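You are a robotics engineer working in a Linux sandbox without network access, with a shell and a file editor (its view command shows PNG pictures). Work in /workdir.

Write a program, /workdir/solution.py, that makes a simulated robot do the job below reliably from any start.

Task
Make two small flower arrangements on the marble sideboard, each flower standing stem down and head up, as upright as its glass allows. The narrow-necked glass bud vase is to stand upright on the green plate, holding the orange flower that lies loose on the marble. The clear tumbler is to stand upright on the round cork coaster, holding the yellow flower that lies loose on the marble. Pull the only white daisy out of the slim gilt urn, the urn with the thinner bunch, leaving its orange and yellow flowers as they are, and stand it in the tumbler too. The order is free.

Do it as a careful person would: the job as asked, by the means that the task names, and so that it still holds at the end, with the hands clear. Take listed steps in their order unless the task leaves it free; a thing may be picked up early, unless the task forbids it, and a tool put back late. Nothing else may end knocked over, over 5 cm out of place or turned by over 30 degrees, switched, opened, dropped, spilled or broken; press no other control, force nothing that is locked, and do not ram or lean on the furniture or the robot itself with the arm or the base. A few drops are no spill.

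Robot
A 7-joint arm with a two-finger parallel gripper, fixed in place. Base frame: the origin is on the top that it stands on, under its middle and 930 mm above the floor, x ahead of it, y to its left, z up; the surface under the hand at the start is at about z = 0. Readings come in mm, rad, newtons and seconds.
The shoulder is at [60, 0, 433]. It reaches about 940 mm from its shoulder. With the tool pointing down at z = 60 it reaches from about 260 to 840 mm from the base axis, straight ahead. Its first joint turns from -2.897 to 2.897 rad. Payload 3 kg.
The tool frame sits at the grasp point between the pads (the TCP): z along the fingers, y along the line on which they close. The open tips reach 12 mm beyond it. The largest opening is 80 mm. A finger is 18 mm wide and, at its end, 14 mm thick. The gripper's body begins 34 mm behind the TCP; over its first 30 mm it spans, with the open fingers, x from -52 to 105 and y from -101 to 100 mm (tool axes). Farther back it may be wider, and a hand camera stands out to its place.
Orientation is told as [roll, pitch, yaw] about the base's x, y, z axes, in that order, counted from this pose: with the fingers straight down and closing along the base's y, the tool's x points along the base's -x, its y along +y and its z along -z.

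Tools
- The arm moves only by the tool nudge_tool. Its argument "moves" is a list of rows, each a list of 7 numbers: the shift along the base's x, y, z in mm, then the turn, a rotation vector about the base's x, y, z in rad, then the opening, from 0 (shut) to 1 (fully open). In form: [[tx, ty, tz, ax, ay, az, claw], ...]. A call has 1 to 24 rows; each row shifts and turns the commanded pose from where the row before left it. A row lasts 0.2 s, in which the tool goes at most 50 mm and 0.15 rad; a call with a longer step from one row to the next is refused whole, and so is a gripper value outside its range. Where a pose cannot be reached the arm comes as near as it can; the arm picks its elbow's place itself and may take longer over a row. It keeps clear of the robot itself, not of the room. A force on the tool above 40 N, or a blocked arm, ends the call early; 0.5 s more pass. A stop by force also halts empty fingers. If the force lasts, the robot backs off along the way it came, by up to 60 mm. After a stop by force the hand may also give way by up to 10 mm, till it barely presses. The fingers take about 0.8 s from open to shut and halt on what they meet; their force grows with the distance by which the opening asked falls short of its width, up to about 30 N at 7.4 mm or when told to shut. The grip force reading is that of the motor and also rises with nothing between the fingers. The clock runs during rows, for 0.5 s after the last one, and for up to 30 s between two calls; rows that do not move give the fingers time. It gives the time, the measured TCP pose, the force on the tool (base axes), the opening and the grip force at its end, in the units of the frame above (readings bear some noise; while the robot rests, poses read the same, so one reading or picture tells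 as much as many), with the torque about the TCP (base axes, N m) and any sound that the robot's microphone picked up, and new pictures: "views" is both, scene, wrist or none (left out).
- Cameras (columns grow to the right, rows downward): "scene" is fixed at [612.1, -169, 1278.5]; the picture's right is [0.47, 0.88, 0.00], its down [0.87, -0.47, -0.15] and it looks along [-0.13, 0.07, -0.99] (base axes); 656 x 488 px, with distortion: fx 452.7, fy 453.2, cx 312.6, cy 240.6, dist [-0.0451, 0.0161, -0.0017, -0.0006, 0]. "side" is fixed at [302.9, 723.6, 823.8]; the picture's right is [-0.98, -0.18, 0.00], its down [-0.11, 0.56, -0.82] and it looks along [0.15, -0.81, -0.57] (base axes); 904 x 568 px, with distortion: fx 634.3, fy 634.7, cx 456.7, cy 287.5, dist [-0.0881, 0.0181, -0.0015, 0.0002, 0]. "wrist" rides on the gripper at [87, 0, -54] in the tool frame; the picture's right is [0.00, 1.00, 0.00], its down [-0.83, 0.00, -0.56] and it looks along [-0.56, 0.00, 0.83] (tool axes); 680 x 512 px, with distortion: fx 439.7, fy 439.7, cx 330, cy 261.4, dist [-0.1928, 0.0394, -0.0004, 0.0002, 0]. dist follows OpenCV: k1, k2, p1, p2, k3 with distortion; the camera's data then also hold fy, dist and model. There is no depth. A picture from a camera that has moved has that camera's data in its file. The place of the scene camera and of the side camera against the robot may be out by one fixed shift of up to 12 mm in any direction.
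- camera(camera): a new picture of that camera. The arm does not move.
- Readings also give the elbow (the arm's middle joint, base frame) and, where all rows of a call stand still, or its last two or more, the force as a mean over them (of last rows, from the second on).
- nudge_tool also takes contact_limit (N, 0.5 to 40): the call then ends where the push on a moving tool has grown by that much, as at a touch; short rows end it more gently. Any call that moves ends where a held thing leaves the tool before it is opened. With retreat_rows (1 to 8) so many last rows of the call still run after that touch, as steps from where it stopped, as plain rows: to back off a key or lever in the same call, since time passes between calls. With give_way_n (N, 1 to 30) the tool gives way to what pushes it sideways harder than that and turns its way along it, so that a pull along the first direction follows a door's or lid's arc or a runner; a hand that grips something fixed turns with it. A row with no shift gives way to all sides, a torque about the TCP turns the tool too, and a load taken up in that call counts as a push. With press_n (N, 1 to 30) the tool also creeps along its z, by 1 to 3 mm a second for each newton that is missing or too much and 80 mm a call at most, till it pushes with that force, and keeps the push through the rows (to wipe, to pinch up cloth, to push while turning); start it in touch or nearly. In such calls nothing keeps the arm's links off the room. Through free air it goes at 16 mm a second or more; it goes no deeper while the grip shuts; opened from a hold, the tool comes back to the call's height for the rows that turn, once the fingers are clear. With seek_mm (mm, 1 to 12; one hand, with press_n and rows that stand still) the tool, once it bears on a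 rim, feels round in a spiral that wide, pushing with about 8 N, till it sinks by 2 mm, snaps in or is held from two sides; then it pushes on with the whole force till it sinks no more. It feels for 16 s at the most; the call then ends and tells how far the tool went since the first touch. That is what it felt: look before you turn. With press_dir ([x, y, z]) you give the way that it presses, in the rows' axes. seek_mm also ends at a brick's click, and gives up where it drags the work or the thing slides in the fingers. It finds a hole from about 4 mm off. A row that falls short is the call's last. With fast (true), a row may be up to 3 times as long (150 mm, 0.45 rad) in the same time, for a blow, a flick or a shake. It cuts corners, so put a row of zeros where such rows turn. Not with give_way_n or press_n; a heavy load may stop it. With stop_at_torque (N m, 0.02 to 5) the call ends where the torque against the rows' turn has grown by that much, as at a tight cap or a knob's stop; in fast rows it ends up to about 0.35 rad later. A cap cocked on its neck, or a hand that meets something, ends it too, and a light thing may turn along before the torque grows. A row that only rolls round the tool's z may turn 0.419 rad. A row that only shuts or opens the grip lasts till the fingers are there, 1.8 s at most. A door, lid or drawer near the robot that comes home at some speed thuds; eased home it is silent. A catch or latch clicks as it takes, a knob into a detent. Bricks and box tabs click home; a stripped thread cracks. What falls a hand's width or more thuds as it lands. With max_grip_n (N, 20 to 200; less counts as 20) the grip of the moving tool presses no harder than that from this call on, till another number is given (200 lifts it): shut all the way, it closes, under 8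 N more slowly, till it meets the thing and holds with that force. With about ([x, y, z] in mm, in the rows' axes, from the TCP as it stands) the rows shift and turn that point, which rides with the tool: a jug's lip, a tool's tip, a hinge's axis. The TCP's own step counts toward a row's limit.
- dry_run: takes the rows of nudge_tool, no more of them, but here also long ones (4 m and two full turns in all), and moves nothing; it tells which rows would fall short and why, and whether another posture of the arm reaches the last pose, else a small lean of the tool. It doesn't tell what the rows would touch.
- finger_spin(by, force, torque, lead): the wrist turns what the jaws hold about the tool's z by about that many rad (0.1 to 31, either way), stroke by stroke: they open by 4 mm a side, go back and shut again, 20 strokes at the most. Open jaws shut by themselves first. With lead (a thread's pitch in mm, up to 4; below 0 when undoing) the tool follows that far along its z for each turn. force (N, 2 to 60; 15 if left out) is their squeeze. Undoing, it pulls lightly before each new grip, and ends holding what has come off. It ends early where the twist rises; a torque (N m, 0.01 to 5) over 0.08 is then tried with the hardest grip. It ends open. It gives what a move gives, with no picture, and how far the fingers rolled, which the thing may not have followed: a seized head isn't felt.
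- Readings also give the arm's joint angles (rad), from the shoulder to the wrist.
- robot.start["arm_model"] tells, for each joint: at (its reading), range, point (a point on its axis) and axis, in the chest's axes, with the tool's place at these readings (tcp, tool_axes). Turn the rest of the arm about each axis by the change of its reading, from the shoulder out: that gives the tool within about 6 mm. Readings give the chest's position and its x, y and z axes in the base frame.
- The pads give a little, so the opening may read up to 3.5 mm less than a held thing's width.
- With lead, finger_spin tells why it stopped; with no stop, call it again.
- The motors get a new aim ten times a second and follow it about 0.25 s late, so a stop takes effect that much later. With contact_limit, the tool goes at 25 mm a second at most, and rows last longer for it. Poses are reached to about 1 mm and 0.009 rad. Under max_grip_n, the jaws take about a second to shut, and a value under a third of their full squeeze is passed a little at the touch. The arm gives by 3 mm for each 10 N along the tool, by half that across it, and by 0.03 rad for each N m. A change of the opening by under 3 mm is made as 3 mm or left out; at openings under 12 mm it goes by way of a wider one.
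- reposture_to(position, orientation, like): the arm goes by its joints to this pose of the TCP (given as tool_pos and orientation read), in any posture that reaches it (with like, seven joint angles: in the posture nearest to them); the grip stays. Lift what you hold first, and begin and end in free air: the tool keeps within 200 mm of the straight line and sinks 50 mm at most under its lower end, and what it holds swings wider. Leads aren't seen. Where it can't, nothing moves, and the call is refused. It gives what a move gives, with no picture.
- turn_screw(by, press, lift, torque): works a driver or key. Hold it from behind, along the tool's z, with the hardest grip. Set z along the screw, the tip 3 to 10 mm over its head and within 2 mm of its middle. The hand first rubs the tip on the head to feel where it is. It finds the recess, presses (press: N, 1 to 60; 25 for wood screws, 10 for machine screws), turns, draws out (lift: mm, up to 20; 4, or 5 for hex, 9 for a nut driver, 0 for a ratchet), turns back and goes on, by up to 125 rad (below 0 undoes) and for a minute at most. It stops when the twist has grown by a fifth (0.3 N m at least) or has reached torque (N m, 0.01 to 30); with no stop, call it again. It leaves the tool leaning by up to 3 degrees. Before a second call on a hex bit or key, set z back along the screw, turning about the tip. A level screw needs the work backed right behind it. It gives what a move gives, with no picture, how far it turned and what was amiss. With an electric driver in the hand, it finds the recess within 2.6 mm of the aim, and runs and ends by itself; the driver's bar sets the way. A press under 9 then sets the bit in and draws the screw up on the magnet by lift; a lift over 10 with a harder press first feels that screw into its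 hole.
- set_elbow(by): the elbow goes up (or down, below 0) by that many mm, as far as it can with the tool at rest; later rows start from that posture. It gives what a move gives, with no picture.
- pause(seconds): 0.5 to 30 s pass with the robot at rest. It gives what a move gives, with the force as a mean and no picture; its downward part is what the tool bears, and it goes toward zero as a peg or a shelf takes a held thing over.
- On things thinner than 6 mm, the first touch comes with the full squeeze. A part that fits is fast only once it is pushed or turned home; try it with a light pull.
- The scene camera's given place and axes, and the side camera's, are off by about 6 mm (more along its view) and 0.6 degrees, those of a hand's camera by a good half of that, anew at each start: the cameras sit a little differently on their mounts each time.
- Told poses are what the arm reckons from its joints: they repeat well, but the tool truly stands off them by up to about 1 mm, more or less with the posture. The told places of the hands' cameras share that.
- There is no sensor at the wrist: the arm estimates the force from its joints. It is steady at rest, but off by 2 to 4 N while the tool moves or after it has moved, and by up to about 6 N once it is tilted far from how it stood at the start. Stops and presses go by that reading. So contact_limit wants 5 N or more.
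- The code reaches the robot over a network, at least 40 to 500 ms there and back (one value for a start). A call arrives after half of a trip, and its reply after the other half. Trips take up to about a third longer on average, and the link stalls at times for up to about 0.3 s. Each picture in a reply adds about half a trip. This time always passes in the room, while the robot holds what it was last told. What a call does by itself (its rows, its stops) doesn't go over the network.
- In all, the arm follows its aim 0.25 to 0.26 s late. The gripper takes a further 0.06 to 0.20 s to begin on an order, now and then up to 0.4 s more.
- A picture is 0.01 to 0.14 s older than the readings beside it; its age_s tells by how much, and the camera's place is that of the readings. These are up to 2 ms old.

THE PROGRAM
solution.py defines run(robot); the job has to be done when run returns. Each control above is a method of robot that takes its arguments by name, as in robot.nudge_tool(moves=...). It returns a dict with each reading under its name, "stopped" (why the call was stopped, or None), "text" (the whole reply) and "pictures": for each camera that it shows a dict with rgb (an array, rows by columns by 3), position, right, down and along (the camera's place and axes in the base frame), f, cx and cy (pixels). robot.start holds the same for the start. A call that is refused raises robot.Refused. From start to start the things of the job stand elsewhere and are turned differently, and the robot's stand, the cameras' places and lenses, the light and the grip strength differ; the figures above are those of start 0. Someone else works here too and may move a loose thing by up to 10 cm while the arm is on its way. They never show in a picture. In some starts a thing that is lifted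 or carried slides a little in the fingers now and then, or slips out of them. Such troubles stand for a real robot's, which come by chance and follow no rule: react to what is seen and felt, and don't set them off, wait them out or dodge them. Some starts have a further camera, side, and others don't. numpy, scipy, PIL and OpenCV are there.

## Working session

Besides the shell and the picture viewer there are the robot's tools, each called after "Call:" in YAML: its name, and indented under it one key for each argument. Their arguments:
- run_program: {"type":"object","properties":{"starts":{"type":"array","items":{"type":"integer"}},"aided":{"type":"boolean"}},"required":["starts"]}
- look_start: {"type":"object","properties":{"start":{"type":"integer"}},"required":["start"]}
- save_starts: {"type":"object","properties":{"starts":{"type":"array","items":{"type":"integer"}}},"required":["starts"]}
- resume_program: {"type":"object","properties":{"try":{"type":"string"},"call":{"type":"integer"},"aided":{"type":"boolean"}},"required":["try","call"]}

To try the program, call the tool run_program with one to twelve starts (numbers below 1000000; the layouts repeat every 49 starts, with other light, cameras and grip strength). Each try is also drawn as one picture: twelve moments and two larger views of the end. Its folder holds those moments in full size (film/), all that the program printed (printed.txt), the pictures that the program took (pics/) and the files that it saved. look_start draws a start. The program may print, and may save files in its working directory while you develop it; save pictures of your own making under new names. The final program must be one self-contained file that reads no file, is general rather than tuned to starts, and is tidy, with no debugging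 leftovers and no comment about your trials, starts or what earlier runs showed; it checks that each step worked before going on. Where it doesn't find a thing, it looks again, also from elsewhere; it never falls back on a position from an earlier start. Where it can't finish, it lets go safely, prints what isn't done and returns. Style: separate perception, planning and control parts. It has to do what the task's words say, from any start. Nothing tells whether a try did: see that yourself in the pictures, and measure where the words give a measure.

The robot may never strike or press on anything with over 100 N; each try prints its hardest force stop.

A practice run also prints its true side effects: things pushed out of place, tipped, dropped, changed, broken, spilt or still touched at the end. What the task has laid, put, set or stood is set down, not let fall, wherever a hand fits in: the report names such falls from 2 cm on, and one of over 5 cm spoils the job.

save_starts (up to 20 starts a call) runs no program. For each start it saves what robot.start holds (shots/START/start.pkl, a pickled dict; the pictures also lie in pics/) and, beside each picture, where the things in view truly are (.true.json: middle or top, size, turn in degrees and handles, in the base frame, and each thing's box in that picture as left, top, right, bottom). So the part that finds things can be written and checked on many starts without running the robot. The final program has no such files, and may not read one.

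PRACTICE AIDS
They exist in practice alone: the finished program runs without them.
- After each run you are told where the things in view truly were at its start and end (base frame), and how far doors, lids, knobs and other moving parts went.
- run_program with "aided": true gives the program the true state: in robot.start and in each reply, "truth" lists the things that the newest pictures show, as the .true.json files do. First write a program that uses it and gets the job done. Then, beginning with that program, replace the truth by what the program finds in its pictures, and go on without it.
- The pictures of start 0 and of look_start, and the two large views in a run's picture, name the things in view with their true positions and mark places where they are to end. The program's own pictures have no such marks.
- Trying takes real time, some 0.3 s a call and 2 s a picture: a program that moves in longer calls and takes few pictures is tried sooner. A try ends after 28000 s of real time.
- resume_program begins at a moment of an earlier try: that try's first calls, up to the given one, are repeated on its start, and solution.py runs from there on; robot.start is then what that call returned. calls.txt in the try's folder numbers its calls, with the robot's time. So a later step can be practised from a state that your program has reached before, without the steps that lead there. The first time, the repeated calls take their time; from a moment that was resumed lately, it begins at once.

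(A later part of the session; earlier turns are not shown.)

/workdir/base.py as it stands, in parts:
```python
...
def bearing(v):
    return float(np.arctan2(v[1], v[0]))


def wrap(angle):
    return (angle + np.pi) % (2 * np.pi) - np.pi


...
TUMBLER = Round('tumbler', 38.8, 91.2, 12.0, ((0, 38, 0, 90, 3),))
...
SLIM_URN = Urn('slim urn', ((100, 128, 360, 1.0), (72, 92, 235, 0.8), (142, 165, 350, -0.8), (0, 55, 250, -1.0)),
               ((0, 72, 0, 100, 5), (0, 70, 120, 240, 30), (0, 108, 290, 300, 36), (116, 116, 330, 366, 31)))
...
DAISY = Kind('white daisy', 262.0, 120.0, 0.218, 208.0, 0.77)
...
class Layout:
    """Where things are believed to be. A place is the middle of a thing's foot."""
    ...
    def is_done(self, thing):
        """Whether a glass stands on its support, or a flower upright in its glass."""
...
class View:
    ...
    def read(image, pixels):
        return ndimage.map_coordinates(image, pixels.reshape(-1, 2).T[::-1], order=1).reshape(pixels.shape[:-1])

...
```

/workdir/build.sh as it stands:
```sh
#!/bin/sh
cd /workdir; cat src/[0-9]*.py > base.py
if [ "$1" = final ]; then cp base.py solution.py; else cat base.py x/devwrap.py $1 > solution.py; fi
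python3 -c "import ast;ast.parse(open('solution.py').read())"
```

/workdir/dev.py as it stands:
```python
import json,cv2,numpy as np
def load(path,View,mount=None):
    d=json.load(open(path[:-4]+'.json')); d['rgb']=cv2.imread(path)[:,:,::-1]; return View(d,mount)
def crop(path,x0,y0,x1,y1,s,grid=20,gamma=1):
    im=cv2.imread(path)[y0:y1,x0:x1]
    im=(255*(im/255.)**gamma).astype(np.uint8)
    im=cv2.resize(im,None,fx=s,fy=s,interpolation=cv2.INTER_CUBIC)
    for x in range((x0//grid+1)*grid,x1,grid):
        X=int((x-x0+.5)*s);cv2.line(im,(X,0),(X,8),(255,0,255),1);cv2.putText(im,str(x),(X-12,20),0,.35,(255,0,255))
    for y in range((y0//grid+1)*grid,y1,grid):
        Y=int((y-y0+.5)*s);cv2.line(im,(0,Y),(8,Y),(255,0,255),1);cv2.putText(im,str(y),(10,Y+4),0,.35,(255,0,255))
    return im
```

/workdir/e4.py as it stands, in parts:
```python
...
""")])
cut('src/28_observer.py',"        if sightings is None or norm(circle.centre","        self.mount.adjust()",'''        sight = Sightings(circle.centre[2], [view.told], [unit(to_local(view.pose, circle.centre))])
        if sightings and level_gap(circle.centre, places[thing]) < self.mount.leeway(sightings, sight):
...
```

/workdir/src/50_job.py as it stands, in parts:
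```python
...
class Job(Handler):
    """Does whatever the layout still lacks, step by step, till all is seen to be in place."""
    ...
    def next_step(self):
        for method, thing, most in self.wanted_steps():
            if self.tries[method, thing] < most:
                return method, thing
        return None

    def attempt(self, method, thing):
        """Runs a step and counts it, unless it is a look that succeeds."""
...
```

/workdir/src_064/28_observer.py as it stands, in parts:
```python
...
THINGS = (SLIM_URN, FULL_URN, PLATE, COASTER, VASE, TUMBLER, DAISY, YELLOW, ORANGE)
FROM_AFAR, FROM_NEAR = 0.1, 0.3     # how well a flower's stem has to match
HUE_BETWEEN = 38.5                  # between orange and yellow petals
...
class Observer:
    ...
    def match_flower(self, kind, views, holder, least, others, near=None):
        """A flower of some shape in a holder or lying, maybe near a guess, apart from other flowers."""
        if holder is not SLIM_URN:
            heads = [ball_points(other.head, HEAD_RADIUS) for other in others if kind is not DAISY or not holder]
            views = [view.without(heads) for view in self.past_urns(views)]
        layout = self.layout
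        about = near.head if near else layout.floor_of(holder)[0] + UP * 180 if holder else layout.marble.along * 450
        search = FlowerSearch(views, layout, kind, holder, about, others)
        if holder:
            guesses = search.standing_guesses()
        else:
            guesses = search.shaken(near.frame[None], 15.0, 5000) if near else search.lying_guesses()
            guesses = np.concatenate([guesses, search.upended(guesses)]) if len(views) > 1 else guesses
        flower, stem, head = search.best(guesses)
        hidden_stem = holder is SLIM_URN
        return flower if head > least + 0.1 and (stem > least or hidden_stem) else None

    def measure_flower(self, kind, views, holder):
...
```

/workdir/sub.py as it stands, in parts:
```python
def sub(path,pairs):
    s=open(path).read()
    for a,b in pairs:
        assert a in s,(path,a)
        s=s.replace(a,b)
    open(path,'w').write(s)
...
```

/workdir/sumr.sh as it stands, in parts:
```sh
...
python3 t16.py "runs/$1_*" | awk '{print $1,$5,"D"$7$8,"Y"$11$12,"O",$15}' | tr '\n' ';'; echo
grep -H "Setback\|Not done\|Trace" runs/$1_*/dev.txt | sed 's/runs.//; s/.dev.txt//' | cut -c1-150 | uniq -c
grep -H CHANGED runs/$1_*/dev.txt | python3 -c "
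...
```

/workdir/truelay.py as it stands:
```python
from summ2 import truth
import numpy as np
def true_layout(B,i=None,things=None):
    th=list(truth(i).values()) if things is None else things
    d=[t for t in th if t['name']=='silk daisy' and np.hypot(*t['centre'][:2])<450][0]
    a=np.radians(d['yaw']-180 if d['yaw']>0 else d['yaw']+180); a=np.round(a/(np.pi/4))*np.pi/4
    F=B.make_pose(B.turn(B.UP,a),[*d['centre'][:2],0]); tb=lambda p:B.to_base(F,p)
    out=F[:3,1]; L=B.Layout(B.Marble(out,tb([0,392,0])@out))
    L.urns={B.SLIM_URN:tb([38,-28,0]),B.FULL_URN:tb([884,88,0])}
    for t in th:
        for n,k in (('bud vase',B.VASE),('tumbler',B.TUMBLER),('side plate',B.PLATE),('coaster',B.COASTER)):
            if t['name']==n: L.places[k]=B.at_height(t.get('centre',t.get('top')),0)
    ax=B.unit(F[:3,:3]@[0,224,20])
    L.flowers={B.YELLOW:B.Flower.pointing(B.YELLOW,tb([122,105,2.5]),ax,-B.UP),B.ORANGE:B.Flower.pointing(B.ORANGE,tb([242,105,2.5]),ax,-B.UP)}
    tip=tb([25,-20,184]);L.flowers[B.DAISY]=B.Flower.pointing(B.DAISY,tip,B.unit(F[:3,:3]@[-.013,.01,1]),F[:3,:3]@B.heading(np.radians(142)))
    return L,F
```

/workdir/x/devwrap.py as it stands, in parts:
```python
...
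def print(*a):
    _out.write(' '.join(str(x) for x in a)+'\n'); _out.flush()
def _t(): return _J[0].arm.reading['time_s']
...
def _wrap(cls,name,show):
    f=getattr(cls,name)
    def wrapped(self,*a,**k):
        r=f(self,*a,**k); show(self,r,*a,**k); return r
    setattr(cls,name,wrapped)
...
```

```bash
cd /workdir && python3 - <<'EOF'
from sub import sub
sub('src/28_observer.py',[
("FROM_AFAR, FROM_NEAR = 0.1, 0.3     # how well a flower's stem has to match","FROM_AFAR, FROM_NEAR = 0.3, 0.7     # how well a flower's stem and head have to match together"),
('''        hidden_stem = holder is SLIM_URN
        return flower if head > least + 0.1 and (stem > least or hidden_stem) else None
''','''        stem = head if holder is SLIM_URN else stem     # the bunch hides it
        return flower if head > 0.2 and stem > least / 3 and stem + head > least else None
'''),
])
EOF
cat > x/droll.py <<'EOF'


# daisy held from its side: seat it with a forced roll
_rolls=stem_rolls; _force=[0]
def stem_rolls(held):
    r=_rolls(held)
    return r[min(_force[0],len(r)-1):][:1] if held.kind is DAISY else r
_done=Layout.is_done
def run(robot):
    j=Job(robot)
    def until(f,n=12):
        for _ in range(n):
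            if f(): return
            s=j.next_step()
            if s is None: return
            j.attempt(*s)
    try:
        until(lambda: j.layout.held is DAISY)
        j.tracker=None
        for k in (1,2,3):
            _force[0]=k; j.takes.clear(); print('# ROLL',k)
            until(lambda: j.layout.is_done(DAISY) and TUMBLER in j.inspected,8)
            if k<3 and j.layout.is_done(DAISY): j.attempt(j.rescue_flower,DAISY)
    except Exception: print(traceback.format_exc())
    finally: print('END t',_t()); pickle.dump(_log,open('log.pkl','wb'))
_wrap(Handler,'approach_glass',lambda s,r,kind: print('      stance',kind.name,'roll',round(np.degrees(wrap(bearing(r.flower.frame[:3,1])-np.pi/2-bearing(r.out)))),'tip',r.out*-30.5))
EOF
./build.sh x/droll.py
```

```text
(no output)
```

Call:
run_program:
  starts: [176,177,178,179]
  aided: true

```text
start 176: the program ran to its end; ended at 575 s after 264 calls; force stops 0; side effects: none; picture: runs/066_start176/film.png
truly, at the start (base frame, mm): spare silk marigold middle [328.0, -351.0, 13.0], turned 135.0 degrees; bud vase top [201.0, -477.0, 12.0], turned -62.0 degrees; bud vase middle [201.0, -477.0, 75.0], turned -62.0 degrees; side plate top [507.0, -432.0, 6.0], turned -109.0 degrees; tumbler middle [631.0, -646.0, 46.0], turned -85.0 degrees; coaster top [312.0, -641.0, 6.0], turned 59.0 degrees; silk daisy middle [3.0, -335.0, 319.0], turned 135.0 degrees; tumbler top [631.0, -646.0, 12.0], turned -85.0 degrees; spare silk marigold middle [243.0, -266.0, 13.0], turned 135.0 degrees; silk marigold middle [-56.0, -449.0, 288.0], turned 135.0 degrees; silk marigold middle [-1.0, -469.0, 285.0], turned 135.0 degrees; silk marigold middle [-82.0, -390.0, 283.0], turned 135.0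 degrees; silk marigold middle [-78.0, -349.0, 281.0], turned 135.0 degrees; silk marigold middle [-26.0, -303.0, 287.0], turned 135.0 degrees; silk marigold middle [83.0, -402.0, 288.0], turned 135.0 degrees; silk marigold middle [43.0, -456.0, 282.0], turned 135.0 degrees
truly, at the end (base frame, mm): spare silk marigold middle [328.0, -351.0, 13.0], turned 135.0 degrees; bud vase top [507.0, -431.0, 18.0], turned -62.0 degrees; bud vase middle [507.0, -431.0, 81.0], turned -62.0 degrees; side plate top [507.0, -432.0, 6.0], turned -109.0 degrees; tumbler middle [311.0, -642.0, 52.0], turned -136.0 degrees; coaster top [311.0, -642.0, 6.0], turned 59.0 degrees; silk daisy middle [234.0, -636.0, 103.0], turned -132.0 degrees; tumbler top [311.0, -642.0, 18.0], turned -136.0 degrees; spare silk marigold middle [243.0, -266.0, 13.0], turned 135.0 degrees; silk marigold middle [636.0, -790.0, 275.0], turned 135.0 degrees; silk daisy middle [614.0, -818.0, 253.0], turned 135.0 degrees; silk marigold middle [591.0, -855.0, 292.0], turned 135.0 degrees; silk marigold middle [659.0, -783.0, 251.0], turned 135.0 degrees; silk marigold middle [657.0, -810.0, 307.0], turned 135.0 degrees; silk marigold middle [689.0, -788.0, 282.0], turned 135.0 degrees; silk marigold middle [565.0, -870.0, 254.0], turned 135.0 degrees
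truly, parts that move: crystal drop turns from -50 (shut) to 50 (open) degrees: 0 at the start, 0 to 0 on the way, 0 at the end; silver drawer slides from 0 (shut) to 400 (open) mm: 0 at the start, 0 to 0 on the way, 0 at the end; drawer key turns from 0 (shut) to 90 (open) degrees: -0 at the start, -0 to -0 on the way, -0 at the end; silver drawer ring turns from 0 (shut) to 120 (open) degrees: 0 at the start, 0 to 0 on the way, 0 at the end

start 177: the program ran to its end; ended at 465 s after 226 calls; force stops 0; side effects: none; picture: runs/066_start177/film.png
truly, at the start (base frame, mm): spare silk marigold middle [328.0, -351.0, 13.0], turned 135.0 degrees; bud vase top [216.0, -552.0, 12.0], turned -85.0 degrees; bud vase middle [216.0, -552.0, 75.0], turned -85.0 degrees; side plate top [476.0, -469.0, 6.0], turned -173.0 degrees; tumbler middle [631.0, -615.0, 46.0], turned 78.0 degrees; coaster top [315.0, -651.0, 6.0], turned 147.0 degrees; silk daisy middle [3.0, -335.0, 319.0], turned 135.0 degrees; tumbler top [631.0, -615.0, 12.0], turned 78.0 degrees; spare silk marigold middle [243.0, -266.0, 13.0], turned 135.0 degrees; silk marigold middle [83.0, -402.0, 288.0], turned 135.0 degrees; silk marigold middle [92.0, -364.0, 289.0], turned 135.0 degrees; silk marigold middle [43.0, -456.0, 282.0], turned 135.0 degrees; silk marigold middle [95.0, -401.0, 251.0], turned 135.0 degrees; silk marigold middle [65.0, -434.0, 251.0], turned 135.0 degrees; silk marigold middle [51.0, -303.0, 278.0], turned 135.0 degrees; silk marigold middle [-1.0, -469.0, 285.0], turned 135.0 degrees
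truly, at the end (base frame, mm): spare silk marigold middle [328.0, -351.0, 13.0], turned 135.0 degrees; bud vase top [476.0, -469.0, 18.0], turned -86.0 degrees; bud vase middle [476.0, -469.0, 81.0], turned -86.0 degrees; side plate top [476.0, -469.0, 6.0], turned -173.0 degrees; tumbler middle [314.0, -649.0, 52.0], turned -1.0 degrees; coaster top [315.0, -651.0, 6.0], turned 147.0 degrees; silk daisy middle [388.0, -671.0, 104.0], turned 31.0 degrees; tumbler top [314.0, -649.0, 18.0], turned -1.0 degrees; spare silk marigold middle [243.0, -266.0, 13.0], turned 135.0 degrees; silk marigold middle [83.0, -402.0, 288.0], turned 135.0 degrees; silk marigold middle [95.0, -401.0, 251.0], turned 135.0 degrees; silk marigold middle [92.0, -364.0, 289.0], turned 135.0 degrees; silk marigold middle [65.0, -434.0, 251.0], turned 135.0 degrees; silk marigold middle [43.0, -456.0, 282.0], turned 135.0 degrees; silk marigold middle [21.0, -472.0, 254.0], turned 135.0 degrees; silk marigold middle [69.0, -322.0, 251.0], turned 135.0 degrees
truly, parts that move: silver drawer slides from 0 (shut) to 400 (open) mm: 0 at the start, 0 to 0 on the way, 0 at the end; drawer key turns from 0 (shut) to 90 (open) degrees: -0 at the start, -0 to -0 on the way, -0 at the end; silver drawer ring turns from 0 (shut) to 120 (open) degrees: 0 at the start, 0 to 0 on the way, 0 at the end

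start 178: the program ran to its end; ended at 478 s after 239 calls; force stops 0; side effects: none; picture: runs/066_start178/film.png
truly, at the start (base frame, mm): spare silk marigold middle [364.0, -315.0, 13.0], turned 135.0 degrees; bud vase top [299.0, -511.0, 12.0], turned 45.0 degrees; bud vase middle [299.0, -511.0, 75.0], turned 45.0 degrees; side plate top [626.0, -506.0, 6.0], turned -141.0 degrees; tumbler middle [467.0, -702.0, 46.0], turned 156.0 degrees; coaster top [361.0, -624.0, 6.0], turned 57.0 degrees; silk daisy middle [38.0, -299.0, 319.0], turned 135.0 degrees; tumbler top [467.0, -702.0, 12.0], turned 156.0 degrees; spare silk marigold middle [279.0, -230.0, 13.0], turned 135.0 degrees; silk marigold middle [128.0, -329.0, 289.0], turned 135.0 degrees; silk marigold middle [118.0, -367.0, 288.0], turned 135.0 degrees
truly, at the end (base frame, mm): spare silk marigold middle [364.0, -315.0, 13.0], turned 135.0 degrees; bud vase top [627.0, -507.0, 18.0], turned 20.0 degrees; bud vase middle [627.0, -507.0, 81.0], turned 20.0 degrees; side plate top [626.0, -506.0, 6.0], turned -141.0 degrees; tumbler middle [363.0, -624.0, 52.0], turned 77.0 degrees; coaster top [361.0, -624.0, 6.0], turned 57.0 degrees; silk daisy middle [307.0, -677.0, 104.0], turned -98.0 degrees; tumbler top [363.0, -624.0, 18.0], turned 77.0 degrees; spare silk marigold middle [279.0, -230.0, 13.0], turned 135.0 degrees; silk marigold middle [672.0, -754.0, 275.0], turned 135.0 degrees; silk daisy middle [649.0, -782.0, 253.0], turned 135.0 degrees; silk marigold middle [626.0, -820.0, 292.0], turned 135.0 degrees; silk marigold middle [694.0, -747.0, 251.0], turned 135.0 degrees; silk marigold middle [693.0, -775.0, 307.0], turned 135.0 degrees; silk marigold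 middle [724.0, -753.0, 282.0], turned 135.0 degrees; silk marigold middle [600.0, -835.0, 254.0], turned 135.0 degrees
truly, parts that move: silver drawer slides from 0 (shut) to 400 (open) mm: 0 at the start, 0 to 0 on the way, 0 at the end; drawer key turns from 0 (shut) to 90 (open) degrees: -0 at the start, -0 to -0 on the way, -0 at the end; silver drawer ring turns from 0 (shut) to 120 (open) degrees: 0 at the start, 0 to 0 on the way, 0 at the end

start 179: the program ran to its end; ended at 437 s after 223 calls; force stops 0; side effects: none; picture: runs/066_start179/film.png
truly, at the start (base frame, mm): spare silk marigold middle [328.0, -280.0, 13.0], turned 135.0 degrees; bud vase top [217.0, -418.0, 12.0], turned -141.0 degrees; bud vase middle [217.0, -418.0, 75.0], turned -141.0 degrees; side plate top [480.0, -378.0, 6.0], turned 95.0 degrees; tumbler middle [505.0, -742.0, 46.0], turned -80.0 degrees; coaster top [293.0, -547.0, 6.0], turned -146.0 degrees; silk daisy middle [3.0, -264.0, 319.0], turned 135.0 degrees; tumbler top [505.0, -742.0, 12.0], turned -80.0 degrees; spare silk marigold middle [243.0, -195.0, 13.0], turned 135.0 degrees; silk marigold middle [83.0, -332.0, 288.0], turned 135.0 degrees; silk marigold middle [92.0, -293.0, 289.0], turned 135.0 degrees; silk marigold middle [43.0, -386.0, 282.0], turned 135.0 degrees; silk marigold middle [95.0, -330.0, 251.0], turned 135.0 degrees; silk marigold middle [51.0, -232.0, 278.0], turned 135.0 degrees; silk marigold middle [65.0, -363.0, 251.0], turned 135.0 degrees; silk marigold middle [-1.0, -398.0, 285.0], turned 135.0 degrees
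truly, at the end (base frame, mm): spare silk marigold middle [328.0, -280.0, 13.0], turned 135.0 degrees; bud vase top [469.0, -380.0, 18.0], turned -144.0 degrees; bud vase middle [469.0, -380.0, 81.0], turned -144.0 degrees; side plate top [480.0, -378.0, 6.0], turned 95.0 degrees; tumbler middle [297.0, -548.0, 52.0], turned -129.0 degrees; coaster top [295.0, -547.0, 6.0], turned -146.0 degrees; silk daisy middle [220.0, -547.0, 103.0], turned -133.0 degrees; tumbler top [297.0, -548.0, 18.0], turned -129.0 degrees; spare silk marigold middle [243.0, -195.0, 13.0], turned 135.0 degrees; silk marigold middle [636.0, -719.0, 275.0], turned 135.0 degrees; silk marigold middle [659.0, -712.0, 251.0], turned 135.0 degrees; silk daisy middle [614.0, -747.0, 253.0], turned 135.0 degrees; silk marigold middle [591.0, -784.0, 292.0], turned 135.0 degrees; silk marigold middle [657.0, -740.0, 307.0], turned 135.0 degrees; silk marigold middle [689.0, -717.0, 282.0], turned 135.0 degrees; silk marigold middle [565.0, -800.0, 254.0], turned 135.0 degrees
truly, parts that move: silver drawer slides from 0 (shut) to 400 (open) mm: 0 at the start, 0 to 0 on the way, 0 at the end; drawer key turns from 0 (shut) to 90 (open) degrees: -0 at the start, -0 to -0 on the way, -0 at the end; silver drawer ring turns from 0 (shut) to 120 (open) degrees: 0 at the start, 0 to 0 on the way, 0 at the end
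```

```bash
cd /workdir && grep -H "# ROLL\|stance\|match white daisy tumbler\|Setback\|CHANGED" runs/066_*/dev.txt | sed 's/runs.066_start//; s/.dev.txt//' | cut -c1-125; python3 - <<'EOF'
from ds import *
L=lg.read('runs/066_start179')
for e in L:
    v=[t for t in e['things'] if t['name']=='bud vase' and 'centre' in t]; p=[t for t in e['things'] if t['name']=='side plate']
    if e['t']<200 and (v or p): print(e['label'],round(e['t']),v and v[0]['centre'],p and p[0].get('top'),e['places'].get('green plate'),e['held'])
EOF
```

```text
176:# ROLL 1
176:      stance white daisy roll 0 tip [29.5 -7.9 -0. ]
176:      match white daisy tumbler 2 0.74 0.47 tilt 39.9 tip [ 25.2 -12.3   6. ] true tilt 39 off [30.1 -8.8  7.8]
176:# ROLL 2
176:      stance white daisy roll 57 tip [26.4 15.3 -0. ]
176:      match white daisy tumbler 2 0.67 0.40 tilt 38.7 tip [22.9 17.5  1.3] true tilt 39 off [31.4 11.8  4.7]
176:# ROLL 3
176:      stance white daisy roll -57 tip [30.5 -0.  -0. ]
176:      match white daisy tumbler 2 0.76 0.49 tilt 41.2 tip [27.9 -2.8  7.7] true tilt 40 off [29.8 -1.   8.9]
177:# ROLL 1
177:Setback: no way was found to the tumbler.
177:Setback: no way was found to the tumbler.
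177:Setback: no way was found to the tumbler.
177:# ROLL 2
177:Setback: no way was found to the tumbler.
177:      stance white daisy roll 57 tip [-26.4 -15.2  -0. ]
177:      match white daisy tumbler 2 0.63 0.78 tilt 39.3 tip [-27.7 -15.9   0. ] true tilt 39 off [-29.  -18.8   2.6]
177:# ROLL 3
177:      stance white daisy roll 0 tip [-29.5   7.9  -0. ]
177:      match white daisy tumbler 2 0.72 0.82 tilt 39.4 tip [-30.    7.9   0. ] true tilt 39 off [-33.    7.4   2.4]
178:# ROLL 1
178:      stance white daisy roll 0 tip [ 21.6 -21.6  -0. ]
178:      match white daisy tumbler 2 0.73 0.76 tilt 38.8 tip [ 20.3 -21.7   0.5] true tilt 39 off [ 22.  -26.3   4.8]
178:# ROLL 2
178:      stance white daisy roll -57 tip [29.5 -7.9 -0. ]
178:      CHANGED tumbler [ 360. -624.   52.] -> [ 363. -625.   52.] 0
178:      match white daisy tumbler 2 0.77 0.59 tilt 40.6 tip [ 26.  -10.3   7.1] true tilt 40 off [28.  -9.4  9. ]
178:# ROLL 3
178:      stance white daisy roll 86 tip [21.6 21.6 -0. ]
178:      match white daisy tumbler 2 0.72 0.53 tilt 39.7 tip [18.8 21.7  3.8] true tilt 39 off [26.3 19.4  5.8]
179:      CHANGED bud vase [ 474. -379.  109.] -> [ 469. -380.   81.] 0
179:# ROLL 1
179:Setback: no way was found to the tumbler.
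179:Setback: no way was found to the tumbler.
179:Setback: no way was found to the tumbler.
179:# ROLL 2
179:      stance white daisy roll -57 tip [ 26.4 -15.2  -0. ]
179:      match white daisy tumbler 2 0.72 0.74 tilt 39.1 tip [ 21.7 -19.5   1.7] true tilt 40 off [ 25.  -23.3   3.5]
179:# ROLL 3
179:      stance white daisy roll -57 tip [30.5 -0.  -0. ]
179:      match white daisy tumbler 2 0.76 0.59 tilt 40.2 tip [27.9  1.7  6.5] true tilt 40 off [31.7  0.1  9. ]
0 __init__<__init__ 1 [217.0, -418.0, 75.0] [480.0, -378.0, 6.0] None None
1 surveys<search 10 [217.0, -418.0, 75.0] [480.0, -378.0, 6.0] None None
2 surveys<search 11 [217.0, -418.0, 75.0] [480.0, -378.0, 6.0] None None
3 surveys<search 14 [217.0, -418.0, 75.0] [480.0, -378.0, 6.0] None None
4 look<locate 26 [217.0, -418.0, 75.0] [480.0, -378.0, 6.0] [ 483.8 -375.2    0. ] None
5 look<locate 29 [217.0, -418.0, 75.0] [480.0, -378.0, 6.0] [ 483.8 -375.2    0. ] None
6 look<locate 36 [217.0, -418.0, 75.0] [480.0, -378.0, 6.0] [ 481.9 -378.1    0. ] None
7 pick_glass 43 [217.0, -418.0, 75.0] [480.0, -378.0, 6.0] [ 480.2 -376.6    0. ] None
8 pick_glass 46 [217.0, -418.0, 75.0] [480.0, -378.0, 6.0] [ 480.3 -376.5    0. ] None
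9 place_glass 57 [217.0, -418.0, 75.0] [480.0, -378.0, 6.0] [ 480.3 -376.4    0. ] tumbler
10 lower_glass<place_glass 64 [217.0, -418.0, 75.0] [480.0, -378.0, 6.0] [ 480.3 -376.4    0. ] None
11 look<locate 71 [217.0, -418.0, 75.0] [480.0, -378.0, 6.0] [ 480.3 -376.4    0. ] None
12 look<locate 73 [217.0, -418.0, 75.0] [480.0, -378.0, 6.0] [ 479.6 -376.5    0. ] None
13 look<locate 78 [217.0, -418.0, 75.0] [480.0, -378.0, 6.0] [ 479.6 -376.4    0. ] None
14 pick_glass 85 [217.0, -418.0, 75.0] [480.0, -378.0, 6.0] [ 479.7 -376.5    0. ] None
15 pick_glass 89 [217.0, -418.0, 75.0] [480.0, -378.0, 6.0] [ 479.6 -376.5    0. ] None
16 place_glass 99 [474.0, -379.0, 109.0] [480.0, -378.0, 6.0] [ 479.6 -376.5    0. ] bud vase
17 lower_glass<place_glass 107 [469.0, -380.0, 81.0] [480.0, -378.0, 6.0] [ 479.6 -376.5    0. ] None
18 look<locate 109 [469.0, -380.0, 81.0] [480.0, -378.0, 6.0] [ 479.6 -376.5    0. ] None
19 look<locate 116 [469.0, -380.0, 81.0] [480.0, -378.0, 6.0] [ 479.6 -376.4    0. ] None
20 look<study 122 [469.0, -380.0, 81.0] [480.0, -378.0, 6.0] [ 479.7 -376.5    0. ] None
21 look<study 130 [469.0, -380.0, 81.0] [480.0, -378.0, 6.0] [ 479.7 -376.5    0. ] None
22 pick_flower 139 [469.0, -380.0, 81.0] [480.0, -378.0, 6.0] [ 479.7 -376.5    0. ] None
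23 pick_flower 145 [469.0, -380.0, 81.0] [480.0, -378.0, 6.0] [ 479.7 -376.5    0. ] white daisy
24 look<locate 176 [469.0, -380.0, 81.0] [480.0, -378.0, 6.0] [ 479.7 -376.5    0. ] None
25 look<locate 182 [469.0, -380.0, 81.0] [480.0, -378.0, 6.0] [ 479.7 -376.5    0. ] None
26 look<study 186 [469.0, -380.0, 81.0] [480.0, -378.0, 6.0] [ 479.8 -376.5    0. ] None
27 look<study 190 [469.0, -380.0, 81.0] [480.0, -378.0, 6.0] [ 479.8 -376.5    0. ] None
28 pick_flower 194 [469.0, -380.0, 81.0] [480.0, -378.0, 6.0] [ 479.8 -376.5    0. ] None
```

```bash
cd /workdir && ./build.sh && cp -r src src_067
```

```text
(no output)
```

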